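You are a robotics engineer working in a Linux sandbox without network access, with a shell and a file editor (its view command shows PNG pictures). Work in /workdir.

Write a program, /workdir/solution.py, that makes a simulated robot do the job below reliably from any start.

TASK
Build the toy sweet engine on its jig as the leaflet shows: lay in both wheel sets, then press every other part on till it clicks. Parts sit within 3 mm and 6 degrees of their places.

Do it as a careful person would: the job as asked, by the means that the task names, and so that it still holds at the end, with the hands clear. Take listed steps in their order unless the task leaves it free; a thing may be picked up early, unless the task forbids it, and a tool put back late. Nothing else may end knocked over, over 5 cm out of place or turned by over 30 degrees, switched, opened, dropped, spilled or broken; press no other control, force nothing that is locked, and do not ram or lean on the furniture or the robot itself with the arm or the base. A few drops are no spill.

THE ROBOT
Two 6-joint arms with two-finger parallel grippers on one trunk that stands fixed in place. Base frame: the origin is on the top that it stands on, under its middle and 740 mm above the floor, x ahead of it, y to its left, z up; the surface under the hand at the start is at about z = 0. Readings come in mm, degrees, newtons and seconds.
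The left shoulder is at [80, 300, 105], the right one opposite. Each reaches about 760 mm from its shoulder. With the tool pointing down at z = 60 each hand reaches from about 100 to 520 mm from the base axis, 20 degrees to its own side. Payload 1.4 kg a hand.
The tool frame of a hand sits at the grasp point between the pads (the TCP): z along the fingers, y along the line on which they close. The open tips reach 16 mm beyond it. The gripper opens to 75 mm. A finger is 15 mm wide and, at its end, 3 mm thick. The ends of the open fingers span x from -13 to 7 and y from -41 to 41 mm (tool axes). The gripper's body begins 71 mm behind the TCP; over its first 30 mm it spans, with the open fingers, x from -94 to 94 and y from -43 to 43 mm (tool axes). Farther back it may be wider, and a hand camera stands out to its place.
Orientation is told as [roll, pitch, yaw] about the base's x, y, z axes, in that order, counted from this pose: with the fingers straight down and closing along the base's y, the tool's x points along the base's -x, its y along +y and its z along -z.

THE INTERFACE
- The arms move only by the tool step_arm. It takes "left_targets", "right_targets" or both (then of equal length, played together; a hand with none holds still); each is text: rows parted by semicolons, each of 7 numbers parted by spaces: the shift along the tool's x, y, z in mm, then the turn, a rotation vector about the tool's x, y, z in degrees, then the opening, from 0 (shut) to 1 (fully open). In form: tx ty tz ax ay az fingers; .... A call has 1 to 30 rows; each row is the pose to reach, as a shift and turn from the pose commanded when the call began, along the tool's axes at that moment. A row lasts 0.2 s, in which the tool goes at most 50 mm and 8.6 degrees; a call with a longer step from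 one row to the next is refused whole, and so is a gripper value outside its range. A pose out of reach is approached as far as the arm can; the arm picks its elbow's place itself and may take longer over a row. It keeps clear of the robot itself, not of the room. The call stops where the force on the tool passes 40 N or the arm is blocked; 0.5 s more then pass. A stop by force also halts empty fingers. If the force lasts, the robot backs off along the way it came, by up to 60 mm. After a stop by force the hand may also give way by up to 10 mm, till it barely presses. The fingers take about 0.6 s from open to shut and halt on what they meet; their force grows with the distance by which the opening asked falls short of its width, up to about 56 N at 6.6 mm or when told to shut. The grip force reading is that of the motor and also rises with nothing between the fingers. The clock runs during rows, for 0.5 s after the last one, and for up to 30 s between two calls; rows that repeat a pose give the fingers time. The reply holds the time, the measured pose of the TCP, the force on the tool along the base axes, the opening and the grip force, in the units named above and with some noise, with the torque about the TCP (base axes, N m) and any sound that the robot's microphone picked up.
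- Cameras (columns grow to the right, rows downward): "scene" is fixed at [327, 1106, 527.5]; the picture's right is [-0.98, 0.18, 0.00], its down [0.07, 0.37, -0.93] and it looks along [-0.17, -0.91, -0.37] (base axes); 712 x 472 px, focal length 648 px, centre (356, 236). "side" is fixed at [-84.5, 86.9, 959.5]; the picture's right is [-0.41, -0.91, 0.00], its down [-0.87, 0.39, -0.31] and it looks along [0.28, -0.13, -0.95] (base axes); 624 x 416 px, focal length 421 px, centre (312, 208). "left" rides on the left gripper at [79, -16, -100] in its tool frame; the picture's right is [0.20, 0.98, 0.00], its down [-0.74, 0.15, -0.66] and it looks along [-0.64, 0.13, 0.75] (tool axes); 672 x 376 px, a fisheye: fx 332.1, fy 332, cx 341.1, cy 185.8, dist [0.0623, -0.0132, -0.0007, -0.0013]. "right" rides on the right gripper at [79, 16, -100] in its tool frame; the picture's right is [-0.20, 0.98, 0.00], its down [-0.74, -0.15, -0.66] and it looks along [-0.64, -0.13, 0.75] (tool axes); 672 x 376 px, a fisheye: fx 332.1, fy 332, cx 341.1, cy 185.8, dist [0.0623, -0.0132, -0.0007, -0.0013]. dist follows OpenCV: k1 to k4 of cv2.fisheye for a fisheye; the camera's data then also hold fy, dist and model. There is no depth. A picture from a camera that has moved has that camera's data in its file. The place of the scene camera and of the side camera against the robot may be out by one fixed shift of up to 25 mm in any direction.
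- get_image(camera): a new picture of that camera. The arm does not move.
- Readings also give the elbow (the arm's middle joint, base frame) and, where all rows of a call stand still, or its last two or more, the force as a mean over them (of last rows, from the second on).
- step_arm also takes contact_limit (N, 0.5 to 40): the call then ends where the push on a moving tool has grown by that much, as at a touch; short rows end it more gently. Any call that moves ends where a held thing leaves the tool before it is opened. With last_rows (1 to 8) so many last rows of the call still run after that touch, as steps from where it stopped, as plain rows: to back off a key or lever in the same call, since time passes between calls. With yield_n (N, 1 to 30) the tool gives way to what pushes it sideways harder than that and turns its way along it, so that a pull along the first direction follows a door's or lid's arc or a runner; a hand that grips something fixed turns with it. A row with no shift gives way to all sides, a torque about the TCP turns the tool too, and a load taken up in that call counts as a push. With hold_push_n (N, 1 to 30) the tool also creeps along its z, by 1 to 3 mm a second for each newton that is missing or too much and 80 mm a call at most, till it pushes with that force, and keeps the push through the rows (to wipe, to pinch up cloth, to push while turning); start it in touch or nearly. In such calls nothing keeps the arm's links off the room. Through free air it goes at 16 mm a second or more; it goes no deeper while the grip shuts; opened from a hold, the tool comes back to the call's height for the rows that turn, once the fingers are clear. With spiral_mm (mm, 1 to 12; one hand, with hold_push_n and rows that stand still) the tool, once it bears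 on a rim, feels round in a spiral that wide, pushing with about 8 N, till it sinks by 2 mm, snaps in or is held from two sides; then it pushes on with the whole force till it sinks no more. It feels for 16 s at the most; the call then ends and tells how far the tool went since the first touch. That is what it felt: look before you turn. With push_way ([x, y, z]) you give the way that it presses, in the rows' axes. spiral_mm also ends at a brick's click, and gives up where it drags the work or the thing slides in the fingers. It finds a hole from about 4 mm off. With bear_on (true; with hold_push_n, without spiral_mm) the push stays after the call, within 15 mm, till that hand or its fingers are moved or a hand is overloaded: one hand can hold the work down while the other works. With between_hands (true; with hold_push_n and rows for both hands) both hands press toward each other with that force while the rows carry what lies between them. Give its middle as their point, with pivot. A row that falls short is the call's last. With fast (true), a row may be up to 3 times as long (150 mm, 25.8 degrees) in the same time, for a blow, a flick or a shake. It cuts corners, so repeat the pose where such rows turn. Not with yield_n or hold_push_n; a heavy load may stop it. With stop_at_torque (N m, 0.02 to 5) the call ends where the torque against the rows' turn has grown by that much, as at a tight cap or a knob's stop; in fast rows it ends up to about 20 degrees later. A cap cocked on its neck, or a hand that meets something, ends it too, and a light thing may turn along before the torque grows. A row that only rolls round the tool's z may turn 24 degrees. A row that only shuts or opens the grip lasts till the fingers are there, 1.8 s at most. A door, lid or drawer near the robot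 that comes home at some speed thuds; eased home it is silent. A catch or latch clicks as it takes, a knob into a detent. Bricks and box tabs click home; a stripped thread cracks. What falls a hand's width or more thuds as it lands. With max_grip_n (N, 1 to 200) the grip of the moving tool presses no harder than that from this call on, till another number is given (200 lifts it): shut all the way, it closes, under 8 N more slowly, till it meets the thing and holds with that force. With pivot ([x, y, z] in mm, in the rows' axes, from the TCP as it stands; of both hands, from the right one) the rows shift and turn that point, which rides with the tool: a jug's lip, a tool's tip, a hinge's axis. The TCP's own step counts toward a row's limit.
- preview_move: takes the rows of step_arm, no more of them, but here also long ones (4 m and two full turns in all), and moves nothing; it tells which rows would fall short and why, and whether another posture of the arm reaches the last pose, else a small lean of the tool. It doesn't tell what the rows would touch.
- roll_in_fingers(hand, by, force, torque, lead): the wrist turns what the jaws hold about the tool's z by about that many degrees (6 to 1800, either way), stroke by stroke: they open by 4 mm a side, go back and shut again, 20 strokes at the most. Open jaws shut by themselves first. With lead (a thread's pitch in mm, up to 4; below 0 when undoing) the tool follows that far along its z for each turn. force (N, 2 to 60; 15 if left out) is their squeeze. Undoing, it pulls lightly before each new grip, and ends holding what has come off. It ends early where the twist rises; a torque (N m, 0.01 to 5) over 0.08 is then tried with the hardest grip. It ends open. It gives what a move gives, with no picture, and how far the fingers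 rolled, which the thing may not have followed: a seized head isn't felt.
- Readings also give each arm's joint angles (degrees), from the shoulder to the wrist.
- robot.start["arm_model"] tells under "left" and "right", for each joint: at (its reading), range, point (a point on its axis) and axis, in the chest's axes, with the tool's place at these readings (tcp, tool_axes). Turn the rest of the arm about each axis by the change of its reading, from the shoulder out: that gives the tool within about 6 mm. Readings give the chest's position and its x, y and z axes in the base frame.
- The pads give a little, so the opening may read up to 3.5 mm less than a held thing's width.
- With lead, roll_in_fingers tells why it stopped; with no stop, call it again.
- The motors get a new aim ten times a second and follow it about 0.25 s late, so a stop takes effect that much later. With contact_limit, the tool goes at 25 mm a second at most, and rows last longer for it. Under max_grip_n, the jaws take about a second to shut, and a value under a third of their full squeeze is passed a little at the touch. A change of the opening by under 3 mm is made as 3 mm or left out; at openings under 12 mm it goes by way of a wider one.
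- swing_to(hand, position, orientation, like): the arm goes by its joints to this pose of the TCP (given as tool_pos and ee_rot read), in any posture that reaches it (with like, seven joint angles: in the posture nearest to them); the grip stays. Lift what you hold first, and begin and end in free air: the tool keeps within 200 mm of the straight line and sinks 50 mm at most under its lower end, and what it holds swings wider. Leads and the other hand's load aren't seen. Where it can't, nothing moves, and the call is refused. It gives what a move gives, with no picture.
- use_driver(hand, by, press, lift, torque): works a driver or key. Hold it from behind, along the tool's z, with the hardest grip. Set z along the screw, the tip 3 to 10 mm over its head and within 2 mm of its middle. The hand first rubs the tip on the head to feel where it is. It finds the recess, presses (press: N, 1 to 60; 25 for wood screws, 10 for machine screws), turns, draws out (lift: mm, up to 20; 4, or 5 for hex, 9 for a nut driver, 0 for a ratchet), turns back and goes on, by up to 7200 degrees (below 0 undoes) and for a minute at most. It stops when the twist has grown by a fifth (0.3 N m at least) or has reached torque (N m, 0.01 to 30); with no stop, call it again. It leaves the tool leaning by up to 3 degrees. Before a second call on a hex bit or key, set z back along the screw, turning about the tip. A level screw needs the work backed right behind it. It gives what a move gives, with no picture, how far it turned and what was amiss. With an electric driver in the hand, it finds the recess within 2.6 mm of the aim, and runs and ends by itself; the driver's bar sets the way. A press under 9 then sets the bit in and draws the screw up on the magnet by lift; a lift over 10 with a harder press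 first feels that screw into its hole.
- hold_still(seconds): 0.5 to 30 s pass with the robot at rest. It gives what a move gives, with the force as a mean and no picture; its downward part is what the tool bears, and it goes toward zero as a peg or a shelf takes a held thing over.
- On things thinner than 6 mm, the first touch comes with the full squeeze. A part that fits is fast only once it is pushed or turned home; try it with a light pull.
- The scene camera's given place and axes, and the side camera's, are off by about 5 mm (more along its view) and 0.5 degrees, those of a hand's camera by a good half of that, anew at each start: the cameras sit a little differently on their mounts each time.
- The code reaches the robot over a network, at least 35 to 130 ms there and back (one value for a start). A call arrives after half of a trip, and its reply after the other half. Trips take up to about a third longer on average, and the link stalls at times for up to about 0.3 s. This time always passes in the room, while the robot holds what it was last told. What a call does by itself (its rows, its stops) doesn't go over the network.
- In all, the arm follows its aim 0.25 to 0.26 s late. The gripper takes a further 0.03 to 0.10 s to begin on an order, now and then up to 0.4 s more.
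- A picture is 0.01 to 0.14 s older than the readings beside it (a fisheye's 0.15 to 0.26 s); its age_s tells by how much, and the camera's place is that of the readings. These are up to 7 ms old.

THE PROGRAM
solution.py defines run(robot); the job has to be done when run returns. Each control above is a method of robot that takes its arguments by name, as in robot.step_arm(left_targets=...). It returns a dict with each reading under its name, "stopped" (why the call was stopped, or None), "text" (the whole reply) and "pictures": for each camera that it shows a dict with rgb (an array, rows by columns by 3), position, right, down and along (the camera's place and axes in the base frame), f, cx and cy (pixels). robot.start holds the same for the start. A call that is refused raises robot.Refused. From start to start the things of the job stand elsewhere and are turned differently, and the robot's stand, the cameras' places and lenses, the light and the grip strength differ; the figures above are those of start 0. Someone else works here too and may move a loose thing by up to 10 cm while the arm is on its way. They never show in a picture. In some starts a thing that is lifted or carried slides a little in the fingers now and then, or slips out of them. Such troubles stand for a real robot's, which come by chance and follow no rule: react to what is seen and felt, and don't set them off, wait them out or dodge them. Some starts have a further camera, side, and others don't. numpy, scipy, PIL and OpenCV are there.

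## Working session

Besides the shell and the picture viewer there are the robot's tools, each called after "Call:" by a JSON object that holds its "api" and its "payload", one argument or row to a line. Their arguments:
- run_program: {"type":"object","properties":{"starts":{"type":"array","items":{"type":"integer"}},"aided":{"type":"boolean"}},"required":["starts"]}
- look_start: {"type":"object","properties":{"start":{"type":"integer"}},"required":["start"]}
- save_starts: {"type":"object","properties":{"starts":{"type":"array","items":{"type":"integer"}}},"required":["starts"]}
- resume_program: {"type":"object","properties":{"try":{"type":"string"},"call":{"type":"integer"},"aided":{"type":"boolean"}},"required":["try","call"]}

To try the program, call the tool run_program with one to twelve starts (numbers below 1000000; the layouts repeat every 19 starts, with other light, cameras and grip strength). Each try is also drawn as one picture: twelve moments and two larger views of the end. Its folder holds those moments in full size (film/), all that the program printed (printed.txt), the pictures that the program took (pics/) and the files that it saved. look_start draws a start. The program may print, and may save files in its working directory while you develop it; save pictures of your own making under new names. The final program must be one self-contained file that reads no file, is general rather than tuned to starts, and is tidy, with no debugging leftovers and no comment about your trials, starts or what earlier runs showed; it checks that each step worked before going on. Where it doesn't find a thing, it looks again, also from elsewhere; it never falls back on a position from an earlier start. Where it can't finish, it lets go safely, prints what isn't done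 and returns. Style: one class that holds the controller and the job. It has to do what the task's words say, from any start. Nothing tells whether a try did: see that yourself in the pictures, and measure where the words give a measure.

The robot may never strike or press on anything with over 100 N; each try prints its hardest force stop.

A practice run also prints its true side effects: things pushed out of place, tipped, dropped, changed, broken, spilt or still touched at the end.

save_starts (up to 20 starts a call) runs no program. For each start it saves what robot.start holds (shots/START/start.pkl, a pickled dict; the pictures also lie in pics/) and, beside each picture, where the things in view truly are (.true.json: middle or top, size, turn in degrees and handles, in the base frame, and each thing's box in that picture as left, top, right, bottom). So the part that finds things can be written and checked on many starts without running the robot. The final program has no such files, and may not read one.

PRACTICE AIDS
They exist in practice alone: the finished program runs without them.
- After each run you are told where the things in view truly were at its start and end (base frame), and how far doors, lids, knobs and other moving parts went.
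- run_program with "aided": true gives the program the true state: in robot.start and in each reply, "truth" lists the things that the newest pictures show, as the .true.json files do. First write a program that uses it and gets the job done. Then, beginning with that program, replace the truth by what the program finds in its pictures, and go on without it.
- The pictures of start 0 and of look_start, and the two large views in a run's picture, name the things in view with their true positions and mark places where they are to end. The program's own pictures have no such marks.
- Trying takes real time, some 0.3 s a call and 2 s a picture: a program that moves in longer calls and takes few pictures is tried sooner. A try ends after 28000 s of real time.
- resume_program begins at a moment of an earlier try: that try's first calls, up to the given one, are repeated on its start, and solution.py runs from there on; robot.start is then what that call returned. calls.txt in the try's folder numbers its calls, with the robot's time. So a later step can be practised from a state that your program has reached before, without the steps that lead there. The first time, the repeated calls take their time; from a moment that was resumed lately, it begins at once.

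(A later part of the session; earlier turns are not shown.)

```bash
cd /workdir && cat src/dev.py tmp/e2.py tmp/e3.py tmp/e4.py tmp/ed.py tmp/dv.py
```

```text
# ================================================================ development harness
import pickle, time, zlib, traceback
np.set_printoptions(suppress=True, linewidth=220, precision=2)
TRUE = {'engine deck': 'deck', 'cab roof': 'roof', 'engine cab': 'cab', 'coal bunker': 'bunker', 'sweet-filled boiler': 'boiler',
        'engine chimney': 'chimney', 'steam dome': 'dome', 'wheel set': 'wheels', 'engine chassis': 'chassis'}


class Tap:
    def __init__(s, robot):
        s.robot, s.start, s.Refused, s.n, s.pics, s.log, s.truth, s.last = robot, robot.start, robot.Refused, 0, 0, [], [], None

    def __getattr__(s, name):
        def call(**k):
            r = getattr(s.robot, name)(**k); s.n += 1
            if name == 'get_image':
                s.pics += 1; s.truth = r.get('truth', []); s.picture = r['pictures'][k['camera']]
            else:
                s.log.append((s.n, name, k, {a: b for a, b in r.items() if a not in ('pictures', 'truth')}))
                if name != 'preview_move': s.last = r
                odd = {a: b for a, b in r.items() if b and not a.startswith(('left_', 'right_', 'chest', 'time_s', 'text', 'pictures', 'truth', 'taken')) and 'joints allow' not in a}
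                if odd and name != 'preview_move': print('   #%d' % s.n, odd)
                if name == 'preview_move' and 'fall short' in r['text']: print('   #%d preview:' % s.n, r['text'][:160].replace('\n', ' '))
            return r
        return call


class Dev(EngineBuilder):
    quiet = False

    def __init__(s, robot):
        s.looks, s.moves, s.t0 = [], [], time.time()
        tap = Tap(robot)
        if len(robot.start.get('pictures') or {}) < 3:
            tap.last = robot.start; tap.start = pickle.load(open('/workdir/shots/0/start.pkl', 'rb'))
        super().__init__(tap)

    def snap(s):
        return copy.deepcopy(dict(state=s.state, covariance=s.covariance, things=s.things, arms=s.arms))

    def look(s, hand, wanted=(), around=None, fingers=False):
        before = s.snap(); t = time.process_time()
        v = super().look(hand, wanted, around, fingers)
        s.looks.append(dict(n=s.robot.n, hand=hand, wanted=list(wanted), around=around, fingers=fingers, picture=s.robot.picture, truth=s.robot.truth, before=before, after=s.snap()))
        if not s.quiet:
            print('  look %d #%d %s %.1fs' % (len(s.looks) - 1, s.robot.n, hand[0], time.process_time() - t),
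                  ' '.join('%s:%.2f%s' % (n[:5], f.merit, '' if f.shown > .55 else '(%.1f)' % f.shown) for n, f in v.fits.items()),
                  '| new', [n for n in s.things if n not in before['things'] or not np.allclose(before['things'][n].anchor, s.things[n].anchor)])
        return v

    def send(s, hand, aims, loaded=False, **k):
        a = s.arms[hand]; b = (a.q.copy(), a.aim.copy(), a.friction.copy())
        r = super().send(hand, aims, loaded, **k)
        s.moves.append((s.robot.n, hand, b, np.array(aims), loaded, k, a.q.copy(), a.aim.copy(), r[hand + '_force']))
        return r

    def off(s, name, tag=''):
        k = PARTS[name]; seat = s.frame(k.base) @ k.seat; T = s.frame(name)
        e = min((untwist(inv(seat @ y) @ T) for y in symmetries(k, np.eye(4))), key=lambda e: norm(e[3:])); h = s.things[name].parent
        print('   #%d %s %s off' % (s.robot.n, name, tag), e, *(('F', s.robot.last[h + '_force'], 'gap', s.arms[h].gap, 'aim-q', s.arms[h].aim - s.arms[h].q) if h in HANDS and s.robot.last else ()))
        return e

    def true(s, name):
        for t in s.robot.truth:
            if t['name'] in TRUE and TRUE[t['name']] in (name.split()[-1], 'chassis'): print('      TRUE', t['name'], t['centre'], t['yaw'], t['tilt'])

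    def settle(s, hand, target, weights, tolerance, tries=6):
        n = s.robot.n; e0 = untwist(inv(shift(*target()[:3, 3])) @ target() @ inv(s.tool(hand)) @ shift(*target()[:3, 3]))
        r = super().settle(hand, target, weights, tolerance, tries); print('   settle', e0, '-> %.2f in %d' % (r, s.robot.n - n)); return r

    def plan(s, name, *a):
        t = time.process_time(); m = super().plan(name, *a)
        print('  PLAN', name, 'face', s.things[name].face, '%.1fs' % (time.process_time() - t), m and (m.hand, 'w', m.hold.width, 'tilt %.0f' % tilt_of(m.hold.pose), 'pick tilt %.0f' % tilt_of(s.frame(name) @ m.hold.pose), 'to face', m.face, m.pose[:3, 3].round(), 'cost %.1f' % m.cost))
        return m

    def report(s):
        for n, t in s.things.items():
            T = s.frame(n); print('   %-13s on %-8s face %d merit %.2f doubts %d' % (n, t.parent, t.face, t.merit, t.doubts), carry(T, SHAPES[n].centre).round(1), 'yaw %.1f' % np.degrees(np.arctan2(T[1, 0], T[0, 0])),
                                  'sd', np.sqrt(np.diag(s.covariance)[s.block[n]]))
        for h in HANDS: print('   ', h, {k: v.round(2).tolist() for k, v in vars(s.errors(h)).items() if k != 'wander'}, 'fric', s.arms[h].friction)

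    def checkpoint(s, tag):
        d = s.snap(); d['votes'] = np.packbits(s.votes); d['extra'] = {k: v for k, v in vars(s).items() if k in ('done', 'sweeps_')}
        pickle.dump(d, open('cp_%d.pkl' % s.robot.n, 'wb')); print('== checkpoint', tag, 'call', s.robot.n, 'real %.0fs' % (time.time() - s.t0))

    def restore(s, path):
        s.robot.n = int(path.split('_')[-1][:-4])
        d = pickle.load(open(path, 'rb')); s.votes = np.unpackbits(d.pop('votes'))[:s.votes.size].reshape(s.votes.shape).astype(bool); vars(s).update(d.pop('extra')); vars(s).update(d)

    def dump(s):
        pickle.dump(dict(looks=s.looks, moves=s.moves, calls=s.robot.log, votes=np.packbits(s.votes)), open('log.pkl', 'wb'))
        print('calls', s.robot.n, 'pictures', s.robot.pics, 'real %.0fs cpu %.0fs' % (time.time() - s.t0, time.process_time()))


def run(robot):
    b = Dev(robot)
    try:
        experiment(b)
    except Exception:
        traceback.print_exc(file=__import__('sys').stdout)
    b.dump()


def experiment(b):
    sweeps = b.begin()
    for h in HANDS:
        print('inspect', h, b.inspect(h, b.frame('chassis')[:3, 3] + [0, 0, 20], 3))
    b.park('right'); b.map_table(sweeps); b.report(); b.checkpoint('surveyed')
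    for name in ('front wheels', 'rear wheels', 'deck'):
        kind = PARTS[name]
        for _ in range(3):
            move = b.plan(name, []); r = b.take(name, move); print('take', r)
            if r is None: break
        h = move.hand; arm = b.arms[h]; b.true(name)
        print('in hand', untwist(move.hold.pose @ b.in_hand(h, name)), arm.gap, b.robot.last[h + '_gripper_force'])
        seat = inv(b.frame(kind.base)) @ move.pose
        seat = min(kind.seat @ symmetries(kind, np.eye(4)), key=lambda p: norm(p[:3, :3] - seat[:3, :3]))
        target = lambda z=0: shift(z=z) @ b.frame(kind.base) @ seat @ inv(b.in_hand(h, name))
        top = 9 if name == 'deck' else 14
        print('travel', b.travel(h, b.above(h, target(), top + 14), then=[b.joints_for(h, target())])); b.off(name, 'hover')
        b.look(h); b.off(name, 'seen')
        b.lower(h, target(), top); b.off(name, 'lowered')
        b.settle(h, lambda: target(top), (1, 1, .5, .5, .5, .5), 0.6); b.off(name, 'settled')
        b.look(h); b.off(name, 'seen')
        b.settle(h, lambda: target(top), (1, 1, .3, .4, .4, .4), 0.4); b.off(name, 'settled')
        b.checkpoint(name + ' hover')
        if name == 'deck': break
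        b.lower(h, target(), -0.5, 2); b.off(name, 'down')
        b.look(h); b.off(name, 'seen'); b.true(name)
        b.hand_over(name, kind.base, (1, 1, 1, 1, 0.1, 2))
        b.set_gap(h, move.hold.gap); b.lift(h, 45); b.look(h); b.off(name, 'left'); b.true(name)


def hover(b, name):
    kind = PARTS[name]
    for _ in range(7):
        move = b.plan(name, []); r = b.take(name, move); print('take', r)
        if r is not None: continue
        h = move.hand; arm = b.arms[h]; b.true(name)
        print('in hand', untwist(move.hold.pose @ b.in_hand(h, name)), arm.gap, b.robot.last[h + '_gripper_force'])
        if move.face is None: break
        print('put', b.put(name, move)); b.true(name)
    seat = inv(b.frame(kind.base)) @ move.pose
    seat = min(kind.seat @ symmetries(kind, np.eye(4)), key=lambda p: norm(p[:3, :3] - seat[:3, :3]))
    target = lambda z=0: shift(z=z) @ b.frame(kind.base) @ seat @ inv(b.in_hand(h, name))
    top = 9
    print('travel', b.travel(h, b.above(h, target(), top + 14), then=[b.joints_for(h, target())])); b.off(name, 'hover')
    b.look(h); b.off(name, 'seen')
    b.lower(h, target(), top + 1); b.off(name, 'lowered')
    for k in range(10):
        b.look(h); e = b.off(name, 'seen')
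        if norm(e[:2]) < .4 and abs(e[5]) < .5: break
        b.settle(h, lambda: target(top), (1, 1, .3, .4, .4, .4), 0.4, 2); b.off(name, 'settled')
    b.checkpoint(name + ' hover')
    return h, target


def experiment(b):
    b.restore('/workdir/runs/010_start9/cp_127.pkl')
    name, h = 'rear wheels', 'left'
    for k in range(5):
        b.sink(h, min(5, b.off(name)[2] + 1))
    b.off(name); b.look(h); b.off(name, 'seen')
    b.hand_over(name, 'chassis', (1, 1, 1, 1, 0.1, 2))
    b.send(h, [b.arms[h].q], loaded=True)
    b.set_gap(h, 65); b.lift(h, 45); b.look(h); b.off(name, 'left'); b.true(name)
    b.place('front wheels', 'chassis', PARTS['front wheels'].seat, (.5, .7, .3, .3, .1, 2))
    name = 'deck'
    h, target = hover(b, name)
    for k in range(7):
        b.sink(h, 2); b.off(name, 'sunk')
    b.look(h); b.off(name, 'seen'); b.true(name)
    b.checkpoint('deck touch')
    arm = b.arms[h]
    for k in range(10):
        b.send(h, [backward(shift(z=-4) @ forward(arm.aim))] * 2, loaded=True); b.off(name, 'pressed')
    b.look(h); b.off(name, 'seen'); b.true(name)


def experiment(b):
    b.restore('/workdir/runs/011_start9/cp_202.pkl'); b.quiet = True
    name, h = 'deck', 'left'; kind = PARTS[name]; arm = b.arms[h]
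    b.place('rear wheels', 'chassis', PARTS['rear wheels'].seat, (.5, .7, .3, .3, .1, 2))
    for x, y, mode in [(0, 0, 0), (1, 0, 0), (0, 1, 0), (-1, 0, 0), (0, -1, 0), (1.6, 0, 0), (0, 1.6, 0), (-1.6, 0, 0), (0, -1.6, 0), (2.2, 0, 0), (-2.2, 0, 0), (0, 2.5, 1), (2.5, 0, 1), (-2, -2, 1)]:
        print('--- try', x, y)
        target = lambda z=0: b.frame(kind.base) @ shift(x, y, z) @ kind.seat @ inv(b.in_hand(h, name))
        for k in range(4):
            b.look(h); e = untwist(inv(target()) @ b.tool(h))
            if norm(e[:2]) < .35 or k == 3: break
            EngineBuilder.settle(b, h, lambda: target(9), (1, 1, .3, .4, .4, .4), 0.35, 2)
        b.off(name, 'ready')
        goal = arm.aim.copy(); goal[1] = arm.q[1] + 2.6
        b.send(h, list(np.linspace(arm.aim, goal, 9)[1:]), loaded=True); b.off(name, 'sunk')
        if mode == 0:
            b.send(h, [backward(shift(z=-d) @ forward(arm.aim)) for d in range(1, 9)], loaded=True); b.off(name, 'pressed')
        else:
            r = b.send(h, [arm.aim] * 2, loaded=True, hold_push_n=6, spiral_mm=4); b.off(name, 'spiral'); print(r['time_s'], b.robot.log[-2][3]['time_s'])
        b.look(h); b.off(name, 'seen')
        if any('heard' in l[3] for l in b.robot.log): break
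        b.lift(h, 12 - b.off(name)[2], 2)
def sub(p,*pairs):
    p='/workdir/src/'+p; s=open(p).read()
    for a,b in zip(pairs[::2],pairs[1::2]):
        assert s.count(a)==1,(s.count(a),a)
        s=s.replace(a,b)
    open(p,'w').write(s)
def cut(p,start,end,new):
    p='/workdir/src/'+p; s=open(p).read(); assert s.count(start)==1,(s.count(start),start)
    i=s.index(start); j=s.index(end,i+len(start)) if end else len(s)
    open(p,'w').write(s[:i]+new+s[j:])
import sys; sys.path[:0]=['/workdir','/workdir/tmp']
import pickle,glob,copy,time
import core
from core import *
from mont import mont
np.set_printoptions(suppress=True,linewidth=220,precision=2)
def load(n):
    return pickle.load(open(glob.glob('/workdir/runs/%03d_*/log.pkl'%n)[0],'rb'))
class Fake:
    Refused=ValueError
    def __init__(s): s.start=pickle.load(open('/workdir/shots/0/start.pkl','rb')); s.picture=None
    def get_image(s,camera): return {'pictures':{camera:s.picture}}
def builder(snap=None):
    b=EngineBuilder(Fake())
    if snap: vars(b).update(copy.deepcopy(snap))
    return b
def redo(L,b=None,wanted=None):
    if b is None: b=builder(L['before'])
    b.robot.picture=L['picture']
    return b,b.look(L['hand'],L['wanted'] if wanted is None else wanted,L['around'],L['fingers'])
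def overlay(L,b=None,Z=2,gamma=.7,crop=None):
    b=b or builder(L['after']); V=prepare(L['picture'],None)
    im=cv2.resize((255*(L['picture']['rgb'][:,:,::-1]/255.)**gamma).astype(np.uint8),None,fx=Z,fy=Z,interpolation=cv2.INTER_CUBIC)
    for t in b.things.values(): t.doubts=0
    it=b.scenery(L['hand'])
    for k in range(len(it)-1):
        e=outline(V,it[k],it[:k]+it[k+1:])
        for (u,v),p in zip(project(V.lens,carry(it[k][1],e.points)),e.plain): cv2.circle(im,(int((u+.5)*Z*4-2),int((v+.5)*Z*4-2)),2,(0,255,0) if p else (255,0,255),-1,cv2.LINE_AA,2)
    if crop: im=im[int(crop[1]*Z):int(crop[3]*Z),int(crop[0]*Z):int(crop[2]*Z)]
    return np.ascontiguousarray(im)
def show(n,idx,cols=3,Z=1,**k):
    G=load(n); mont([overlay(G['looks'][i],Z=Z,**k) for i in idx],'/workdir/tmp/a.png',cols,1,[str(i) for i in idx])
def heightmap(b,f='/workdir/tmp/b.png'):
    H=b.free_space()[2]; im=cv2.applyColorMap((np.sqrt(H.clip(0,280)/280)*255).astype(np.uint8),cv2.COLORMAP_JET); im[H<0]=255
    cv2.imwrite(f,cv2.resize(np.ascontiguousarray(im[::-1,::-1]),None,fx=1.6,fy=1.6,interpolation=cv2.INTER_NEAREST))
def edges(L,name,b=None,Z=6,half=50):
    b=b or builder(L['after']); V=prepare(L['picture'],None); V.hand=L['hand']
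    for t in b.things.values(): t.doubts=0
    f=b.fit(V,[name])[name]; m=SHAPES[name]; e=outline(V,(m,f.pose),b.scenery(V.hand,[name]))
    px=project(V.lens,carry(f.pose,e.points)); off,sure=find_edges(V,e,px,2)
    c=project(V.lens,carry(f.pose,m.centre)); half=max(18,1.2*m.radius*332/norm(carry(f.pose,m.centre))); Z=240/half
    M=np.array([[Z,0,240-Z*c[0]],[0,Z,240-Z*c[1]]]); im=cv2.warpAffine((255*(L['picture']['rgb'][:,:,::-1]/255.)**.7).astype(np.uint8),M,(480,480),flags=cv2.INTER_CUBIC)
    for p,a,o,s,pl in zip(px,e.across,off,sure,e.plain):
        A=M[:,:2]@p+M[:,2]; B=A+Z*o*a
        cv2.line(im,tuple(A.astype(int)),tuple(B.astype(int)),(0,int(255*s),int(255*(1-s))),1); cv2.circle(im,tuple(A.astype(int)),1,(255,255,0) if pl else (255,255,255),-1)
    cv2.putText(im,'%s ov %.2f found %.2f shown %.2f merit %.2f'%(name,f.overlap,f.found,f.shown,f.merit),(3,470),0,.5,(255,255,255),1)
    return im
def cp(n,call=None):
    f=sorted(glob.glob('/workdir/runs/%03d_*/cp_%s.pkl'%(n,call or '*')),key=lambda f:int(f.split('_')[-1][:-4]))[0]
    d=pickle.load(open(f,'rb')); b=builder(); b.votes=np.unpackbits(d.pop('votes'))[:b.votes.size].reshape(b.votes.shape).astype(bool); d.pop('extra'); vars(b).update(d); return b
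def dry(b,verbose=True):
    tot=[]
    for n,k in PARTS.items():
        if n not in b.things: print('  MISSING',n); b.place(n,k.base,k.seat,SEATED); continue
        s=''
        for hop in range(7):
            t=time.time(); m=b.plan(n,[])
            if m is None: s+=' NONE'; break
            s+=' | %s w%d pick%.0f c%.1f'%(m.hand[0],m.hold.width,tilt_of(b.frame(n)@m.hold.pose)*np.sign(-(b.frame(n)@m.hold.pose)[2,0]),m.cost)
            T=m.pose@m.hold.pose; s+=' %s%.0f'%('SEAT' if m.face is None else 'f%d(%d,%d)'%(m.face,*m.pose[:2,3]),tilt_of(T)*np.sign(-T[2,0]))
            if m.face is None: break
            P=m.pose; R=P@inv(setting_down(k,k.faces[m.face],m.hold).pose); b.place(n,None,R@k.faces[m.face],NUDGED,m.face)
        tot.append(hop+1); b.place(n,k.base,k.seat,SEATED)
        if verbose or 'NONE' in s or hop>2: print('  %-12s'%n,s)
    return tot
def plot(series,xl,yl,title='',W=520,H=380):
    im=np.full((H,W,3),255,np.uint8); f=lambda x,y:(int((x-xl[0])/(xl[1]-xl[0])*W),int(H-(y-yl[0])/(yl[1]-yl[0])*H))
    for x in np.arange(np.ceil(xl[0]/xl[2])*xl[2],xl[1],xl[2]): cv2.line(im,f(x,yl[0]),f(x,yl[1]),(220,)*3); cv2.putText(im,'%g'%round(x,3),(f(x,0)[0],H-3),0,.35,(0,0,0))
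    for y in np.arange(np.ceil(yl[0]/yl[2])*yl[2],yl[1],yl[2]): cv2.line(im,f(xl[0],y),f(xl[1],y),(220,)*3); cv2.putText(im,'%g'%round(y,3),(2,f(0,y)[1]),0,.35,(0,0,0))
    for (X,Y),c in zip(series,[(200,0,0),(0,0,220),(0,150,0),(0,150,200),(150,0,150),(0,0,0)]):
        for x,y in zip(X,Y): cv2.circle(im,f(x,y),2,c,-1)
    cv2.putText(im,title,(40,14),0,.5,(0,0,0)); cv2.rectangle(im,(0,0),(W-1,H-1),(0,0,0)); return im
```

```bash
cd /workdir && cat tmp/hist.py tmp/t13.py tmp/t14.py; ls runs/012_start9 runs/011_start9; tail -70 runs/011_start9/printed.txt | cut -c1-220
```

```text
from dv import *
def jac(q):
    T=forward(q); lv=shift(*T[:3,3]); J=np.array([untwist(inv(lv)@forward(q+d)@inv(T)@lv) for d in 1e-3*np.eye(6)]).T/1e-3
    J[:3]*=57.296/1000; return J
def history(parts,h):
    calls=[]
    for n,hi in parts: calls+=[c for c in load(n)['calls'] if c[0]<=hi and c[1]=='step_arm' and h+'_targets' in c[2]]
    N=np.array([c[0] for c in calls]); R=[twist(np.array([[float(x) for x in row.split()[:6]] for row in c[2][h+'_targets'].split(';')])) for c in calls]
    Q=np.array([backward(inv(shoulder(h))@EngineBuilder.tool_reading(c[3],h)) for c in calls]); W=np.array([np.r_[c[3][h+'_force'],c[3][h+'_ft_torque']] for c in calls])
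    return N,R,Q,W,calls
from hist import *
h='left'; S=pickle.load(open('shots/9/start.pkl','rb'))
N,R,Q,W,calls=history([(9,75),(10,127),(11,202),(12,360)],h)
C=EngineBuilder.tool_reading(S,h); A=[];D=[];G=[];M=[]
for i,(n,r,q) in enumerate(zip(N,R,Q)):
    aims=backward(inv(shoulder(h))@C@r); C=C@r[-1]
    if len(r)==3 and np.allclose(r[0],r[1]): A.append(aims[0]-Q[i-1]); D.append(q-Q[i-1])
    elif len(r)>3 and np.allclose(r[-1],r[-2]): G.append(aims[-1]-q); M.append(aims[-1]-aims[-4])
A,D,G,M=map(np.array,(A,D,G,M))
mont([plot([(A[:,j],D[:,j]),(np.clip(M[:,j],-2.4,2.4),G[:,j])],(-2.5,2.5,.5),(-2,2,.5),'J%d blue: move vs pulse; red: rest lag vs last motion'%(j+1)) for j in range(6)],'tmp/a.png',3)
from hist import *
h='left'; S=pickle.load(open('shots/9/start.pkl','rb'))
N,R,Q,W,calls=history([(9,75),(10,127),(11,202),(12,360)],h)
C=EngineBuilder.tool_reading(S,h); AIM=[]
for r in R: C=C@r[-1]; AIM.append(backward(inv(shoulder(h))@C))
looks=[L for L in load(11)['looks'] if 181<=L['n']<=202]+[L for L in load(12)['looks'] if L['n']<=360]
b0=looks[-1]['after']; out=[]
for L in looks:
    b=builder(b0); a=builder(L['after']); b.arms=a.arms; b.arms[h].lag=np.zeros(6); b.state[18:24]=0
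    b.state[b.block['deck']]=a.state[a.block['deck']]
    b.covariance[:]=0; b.covariance[18:24,18:24]=np.diag(np.square([.5,.5,.5,1,1,1])); b.covariance+=1e-8*np.eye(len(b.state))
    V=prepare(L['picture'],a.arms[h].table); V.hand=h
    for _ in range(2): f=b.fit(V,['jig','cab','bunker','roof'],6)
    b.absorb(h,f); i=np.searchsorted(N,L['n'])-1
    out.append((L['n'],i,b.arms[h].q,b.state[18:24].copy(),b.covariance[18:24,18:24].copy()))
pickle.dump((N,Q,np.array(AIM),W,out),open('tmp/play.pkl','wb'))
pq=out[0][2]
for n,i,q,w,c in out: print(n,'dq',q-pq,'delta',w,'aim-q',AIM[i]-q); pq=q
print(np.sqrt(np.diag(c)))
runs/011_start9:
calls.txt
cp_202.pkl
cp_210.pkl
film
film.png
log.pkl
pics
printed.txt
solution.py

runs/012_start9:
calls.txt
film
film.png
log.pkl
pics
printed.txt
solution.py
   #183 deck lowered off [ 1.61  0.7  10.8   0.25 -0.27  0.04] F [0.7, -0.5, 2.6] gap 33.1 aim-q [-0.12  1.14  0.98 -0.97  0.99 -0.71]
  look 11 #184 l 0.3s boile:0.00(0.0) cab:0.87 chimn:0.72(0.1) chass:0.00(0.0) jig:0.92(0.2) deck:0.88 bunke:0.76 roof:0.86(0.4) front:0.44(0.3) rear :0.00(0.1) | new []
   #184 deck seen off [ 2.52  0.93 10.62  0.38 -0.45  0.15] F [0.7, -0.5, 2.6] gap 33.1 aim-q [-0.15  1.09  1.11 -1.01  0.93 -0.72]
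   settle [-1.01  2.3  -1.61  0.41  0.42 -0.15] -> 0.34 in 2
   #186 deck settled off [-0.    0.33  8.92  0.12  0.36 -0.15] F [-0.7, -0.1, -0.3] gap 33.1 aim-q [-0.   -0.06  0.01  0.02  0.05 -0.13]
  look 12 #187 l 0.3s boile:0.00(0.0) cab:0.85 chimn:0.00(0.0) chass:0.00(0.0) jig:0.95(0.2) deck:0.86 bunke:0.75 roof:0.86(0.3) front:0.61(0.4) rear :0.01(0.1) | new []
   #187 deck seen off [-0.44 -0.35  8.53  0.01  0.46 -0.13] F [-0.7, -0.1, -0.3] gap 33.1 aim-q [-0.09 -0.04  0.07 -0.02 -0.07 -0.14]
   settle [ 0.39 -0.26  0.49 -0.46 -0.03  0.13] -> 0.51 in 2
   #189 deck settled off [-0.5  -0.17  8.18  0.03  0.49 -0.27] F [1.0, -1.8, 0.7] gap 33.1 aim-q [-0.03  0.01 -0.01  0.01  0.01  0.07]
  look 13 #190 l 0.3s boile:0.00(0.0) cab:0.85 chimn:0.00(0.0) chass:0.00(0.0) jig:0.88(0.2) deck:0.87 bunke:0.77 roof:0.87(0.3) front:0.55(0.4) rear :0.01(0.1) | new []
   #190 deck seen off [-0.41 -0.24  8.42  0.07  0.46 -0.27] F [1.0, -1.8, 0.7] gap 33.1 aim-q [-0.07 -0.01  0.12 -0.1  -0.04  0.09]
   settle [ 0.3  -0.24  0.6  -0.46  0.03  0.27] -> 0.52 in 2
   #192 deck settled off [-0.54 -0.02  8.23  0.09  0.48 -0.39] F [-0.5, -0.7, -1.5] gap 33.1 aim-q [ 0.   -0.17  0.02 -0.01  0.    0.  ]
  look 14 #193 l 0.3s boile:0.00(0.0) cab:0.86 chimn:0.00(0.0) chass:0.00(0.0) jig:0.86(0.2) deck:0.86 bunke:0.76 roof:0.88(0.3) front:0.50(0.4) rear :0.01(0.1) | new []
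   #193 deck seen off [-0.42 -0.07  8.47  0.11  0.44 -0.47] F [-0.5, -0.7, -1.5] gap 33.1 aim-q [-0.07 -0.21  0.12 -0.06 -0.09 -0.03]
   settle [ 0.15 -0.26  0.55 -0.44  0.07  0.47] -> 0.52 in 2
   #195 deck settled off [-0.54 -0.14  8.26  0.13  0.48  0.01] F [0.0, -1.0, 1.3] gap 33.1 aim-q [ 0.    0.    0.01 -0.03  0.   -0.01]
  look 15 #196 l 0.3s boile:0.00(0.0) cab:0.85 chimn:0.00(0.0) chass:0.00(0.0) jig:0.93(0.2) deck:0.87 bunke:0.76 roof:0.86(0.3) front:0.53(0.4) rear :0.01(0.1) | new []
   #196 deck seen off [-0.26 -0.44  8.38  0.1   0.43  0.1 ] F [0.0, -1.0, 1.3] gap 33.1 aim-q [-0.01  0.02  0.08 -0.11 -0.1   0.01]
   settle [ 0.49 -0.08  0.63 -0.44  0.06 -0.11] -> 0.32 in 1
   #197 deck settled off [-0.22  0.08  8.39  0.15  0.42 -0.39] F [-0.4, 0.7, -1.6] gap 33.1 aim-q [ 0.01 -0.   -0.04  0.03  0.03  0.04]
  look 16 #198 l 0.3s boile:0.00(0.0) cab:0.86 chimn:0.00(0.0) chass:0.00(0.0) jig:0.88(0.2) deck:0.87 bunke:0.76 roof:0.86(0.3) front:0.58(0.4) rear :0.00(0.1) | new []
   #198 deck seen off [-0.22  0.1   8.26  0.15  0.44 -0.51] F [-0.4, 0.7, -1.6] gap 33.1 aim-q [-0.    0.04 -0.02 -0.03 -0.03  0.03]
   settle [-0.01 -0.07  0.76 -0.45  0.11  0.51] -> 0.37 in 0
   #198 deck settled off [-0.22  0.1   8.26  0.15  0.44 -0.51] F [-0.4, 0.7, -1.6] gap 33.1 aim-q [-0.    0.04 -0.02 -0.03 -0.03  0.03]
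  look 17 #199 l 0.3s boile:0.00(0.0) cab:0.85 chimn:0.00(0.0) chass:0.00(0.0) jig:0.85(0.2) deck:0.87 bunke:0.76 roof:0.85(0.3) front:0.58(0.4) rear :0.00(0.1) | new []
   #199 deck seen off [-0.22  0.09  8.29  0.17  0.44 -0.52] F [-0.4, 0.7, -1.6] gap 33.1 aim-q [-0.    0.04 -0.02 -0.03 -0.03  0.03]
   settle [ 0.   -0.08  0.73 -0.45  0.13  0.52] -> 0.36 in 0
   #199 deck settled off [-0.22  0.09  8.29  0.17  0.44 -0.52] F [-0.4, 0.7, -1.6] gap 33.1 aim-q [-0.    0.04 -0.02 -0.03 -0.03  0.03]
  look 18 #200 l 0.3s boile:0.00(0.0) cab:0.85 chimn:0.00(0.0) chass:0.00(0.0) jig:0.85(0.2) deck:0.86 bunke:0.75 roof:0.83(0.3) front:0.55(0.4) rear :0.00(0.1) | new []
   #200 deck seen off [-0.22  0.09  8.3   0.18  0.43 -0.52] F [-0.4, 0.7, -1.6] gap 33.1 aim-q [-0.    0.04 -0.02 -0.03 -0.03  0.03]
   settle [ 0.01 -0.08  0.72 -0.45  0.15  0.52] -> 0.36 in 0
   #200 deck settled off [-0.22  0.09  8.3   0.18  0.43 -0.52] F [-0.4, 0.7, -1.6] gap 33.1 aim-q [-0.    0.04 -0.02 -0.03 -0.03  0.03]
  look 19 #201 l 0.3s boile:0.00(0.0) cab:0.85 chimn:0.00(0.0) chass:0.00(0.0) jig:0.86(0.2) deck:0.86 bunke:0.75 roof:0.84(0.3) front:0.57(0.4) rear :0.00(0.1) | new []
   #201 deck seen off [-0.22  0.09  8.3   0.19  0.43 -0.53] F [-0.4, 0.7, -1.6] gap 33.1 aim-q [-0.    0.04 -0.02 -0.03 -0.03  0.03]
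   settle [ 0.01 -0.08  0.71 -0.45  0.15  0.53] -> 0.37 in 0
   #201 deck settled off [-0.22  0.09  8.3   0.19  0.43 -0.53] F [-0.4, 0.7, -1.6] gap 33.1 aim-q [-0.    0.04 -0.02 -0.03 -0.03  0.03]
  look 20 #202 l 0.3s boile:0.00(0.0) cab:0.86 chimn:0.00(0.0) chass:0.00(0.0) jig:0.85(0.2) deck:0.86 bunke:0.76 roof:0.84(0.3) front:0.55(0.4) rear :0.00(0.1) | new []
   #202 deck seen off [-0.23  0.08  8.31  0.2   0.43 -0.53] F [-0.4, 0.7, -1.6] gap 33.1 aim-q [-0.    0.04 -0.02 -0.03 -0.03  0.03]
   settle [ 0.02 -0.09  0.7  -0.45  0.17  0.53] -> 0.37 in 0
   #202 deck settled off [-0.23  0.08  8.31  0.2   0.43 -0.53] F [-0.4, 0.7, -1.6] gap 33.1 aim-q [-0.    0.04 -0.02 -0.03 -0.03  0.03]
== checkpoint deck hover call 202 real 82s
   #203 deck sunk off [-0.38  0.08  7.54  0.17  0.54 -0.6 ] F [-2.5, 3.7, -0.4] gap 33.1 aim-q [-0.07  1.26 -0.11  0.05  0.02 -0.04]
   #204 deck sunk off [-0.64 -0.11  6.67  0.09  0.67 -0.6 ] F [-2.6, 5.8, -0.4] gap 33.1 aim-q [-0.07  1.36 -0.15  0.09 -0.03 -0.05]
   #205 deck sunk off [-0.66 -0.19  6.46  0.07  0.7  -0.59] F [-1.1, 1.9, 0.5] gap 33.1 aim-q [-0.14  1.45 -0.12  0.1  -0.03 -0.02]
   #206 deck sunk off [-0.68 -0.2   6.19  0.05  0.73 -0.57] F [-1.6, 2.7, 1.3] gap 33.1 aim-q [-0.13  1.44 -0.11  0.13 -0.03 -0.  ]
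   #207 deck sunk off [-0.68 -0.2   6.19  0.05  0.73 -0.57] F [-1.0, 2.2, 1.1] gap 33.1 aim-q [-0.13  1.49 -0.11  0.13 -0.03 -0.  ]
   #208 deck sunk off [-0.68 -0.2   6.19  0.05  0.73 -0.57] F [-2.2, 1.8, 1.4] gap 33.1 aim-q [-0.13  1.49 -0.11  0.13 -0.03 -0.  ]
   #209 deck sunk off [-0.68 -0.2   6.19  0.05  0.73 -0.57] F [-1.3, 2.2, 1.0] gap 33.1 aim-q [-0.13  1.49 -0.11  0.13 -0.03 -0.  ]
  look 21 #210 l 0.3s boile:0.00(0.0) cab:0.86 chimn:0.00(0.0) chass:0.00(0.0) jig:0.92(0.2) deck:0.88 bunke:0.76 roof:0.88(0.3) front:0.59(0.4) rear :0.04(0.1) | new []
   #210 deck seen off [-0.59 -0.13  6.29  0.07  0.7  -0.56] F [-1.3, 2.2, 1.0] gap 33.1 aim-q [-0.16  1.51 -0.08  0.08 -0.09 -0.01]
      TRUE engine deck [255.0, 21.0, 42.0] -86.0 1
      TRUE engine chassis [255.0, 27.0, 24.0] -85.0 0
== checkpoint deck touch call 210 real 89s
   #211 deck pressed off [-0.8   0.    5.63  0.07  0.78 -0.57] F [-0.4, 1.3, 2.2] gap 33.1 aim-q [-0.06  1.6   0.41 -0.6   0.02 -0.04]
   #212 deck pressed off [-1.26 -0.32  2.34 -0.07  1.02 -0.53] F [0.5, 0.1, 3.0] gap 33.1 aim-q [-0.09  1.51  0.68 -0.9  -0.03  0.02]
   #213 deck pressed off [-0.86 -0.05  1.95  0.    0.92 -0.48] F [1.2, -0.4, 4.7] gap 33.1 aim-q [-0.04  1.74  1.22 -1.54  0.02  0.07]
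   #214 deck pressed off [-0.14  0.25  1.39  0.06  0.74 -0.59] F [0.8, 0.4, 7.7] gap 33.1 aim-q [-0.08  1.98  1.71 -2.09 -0.07 -0.06]
   #215 deck pressed off [ 0.06  0.42  1.08  0.11  0.71 -0.51] F [1.0, -2.4, 11.2] gap 33.1 aim-q [-0.08  2.2   2.26 -2.82  0.03  0.05]
   #216 deck pressed off [-0.28  0.26  0.07  0.08  0.76 -0.47] F [1.8, -3.0, 12.8] gap 33.1 aim-q [-0.03  2.5   2.61 -3.47  0.03  0.09]
   #217 {'heard': 'snap'}
   #217 deck pressed off [-0.68  0.07 -1.19  0.05  0.82 -0.51] F [2.0, -3.3, 15.5] gap 33.1 aim-q [-0.09  2.81  2.9  -4.07  0.02  0.04]
   #218 deck pressed off [-0.85 -0.   -1.92  0.12  0.69 -0.5 ] F [1.6, -3.1, 18.8] gap 33.1 aim-q [-0.08  3.33  3.06 -4.53  0.03  0.05]
   #219 deck pressed off [-0.8  -0.1  -2.13  0.17  0.51 -0.52] F [1.6, -3.2, 19.2] gap 33.1 aim-q [-0.11  3.8   3.32 -5.07 -0.06  0.03]
   #220 deck pressed off [-0.81 -0.11 -1.98  0.18  0.49 -0.45] F [0.9, -2.6, 21.0] gap 33.1 aim-q [-0.02  4.09  3.86 -5.89 -0.05  0.12]
  look 22 #221 l 0.4s boile:0.00(0.0) cab:0.84 chimn:0.00(0.0) chass:0.00(0.0) jig:0.94(0.2) deck:0.87 bunke:0.75 roof:0.80(0.3) front:0.56(0.5) rear :0.05(0.3) | new []
   #221 deck seen off [ 0.21  0.18 -0.48  0.31  0.2  -0.52] F [0.9, -2.6, 21.0] gap 33.1 aim-q [-0.04  4.09  3.86 -5.89 -0.08  0.09]
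      TRUE engine deck [255.0, 20.0, 35.0] -86.0 0
      TRUE engine chassis [255.0, 27.0, 24.0] -86.0 0
calls 221 pictures 23 real 100s cpu 9s
```

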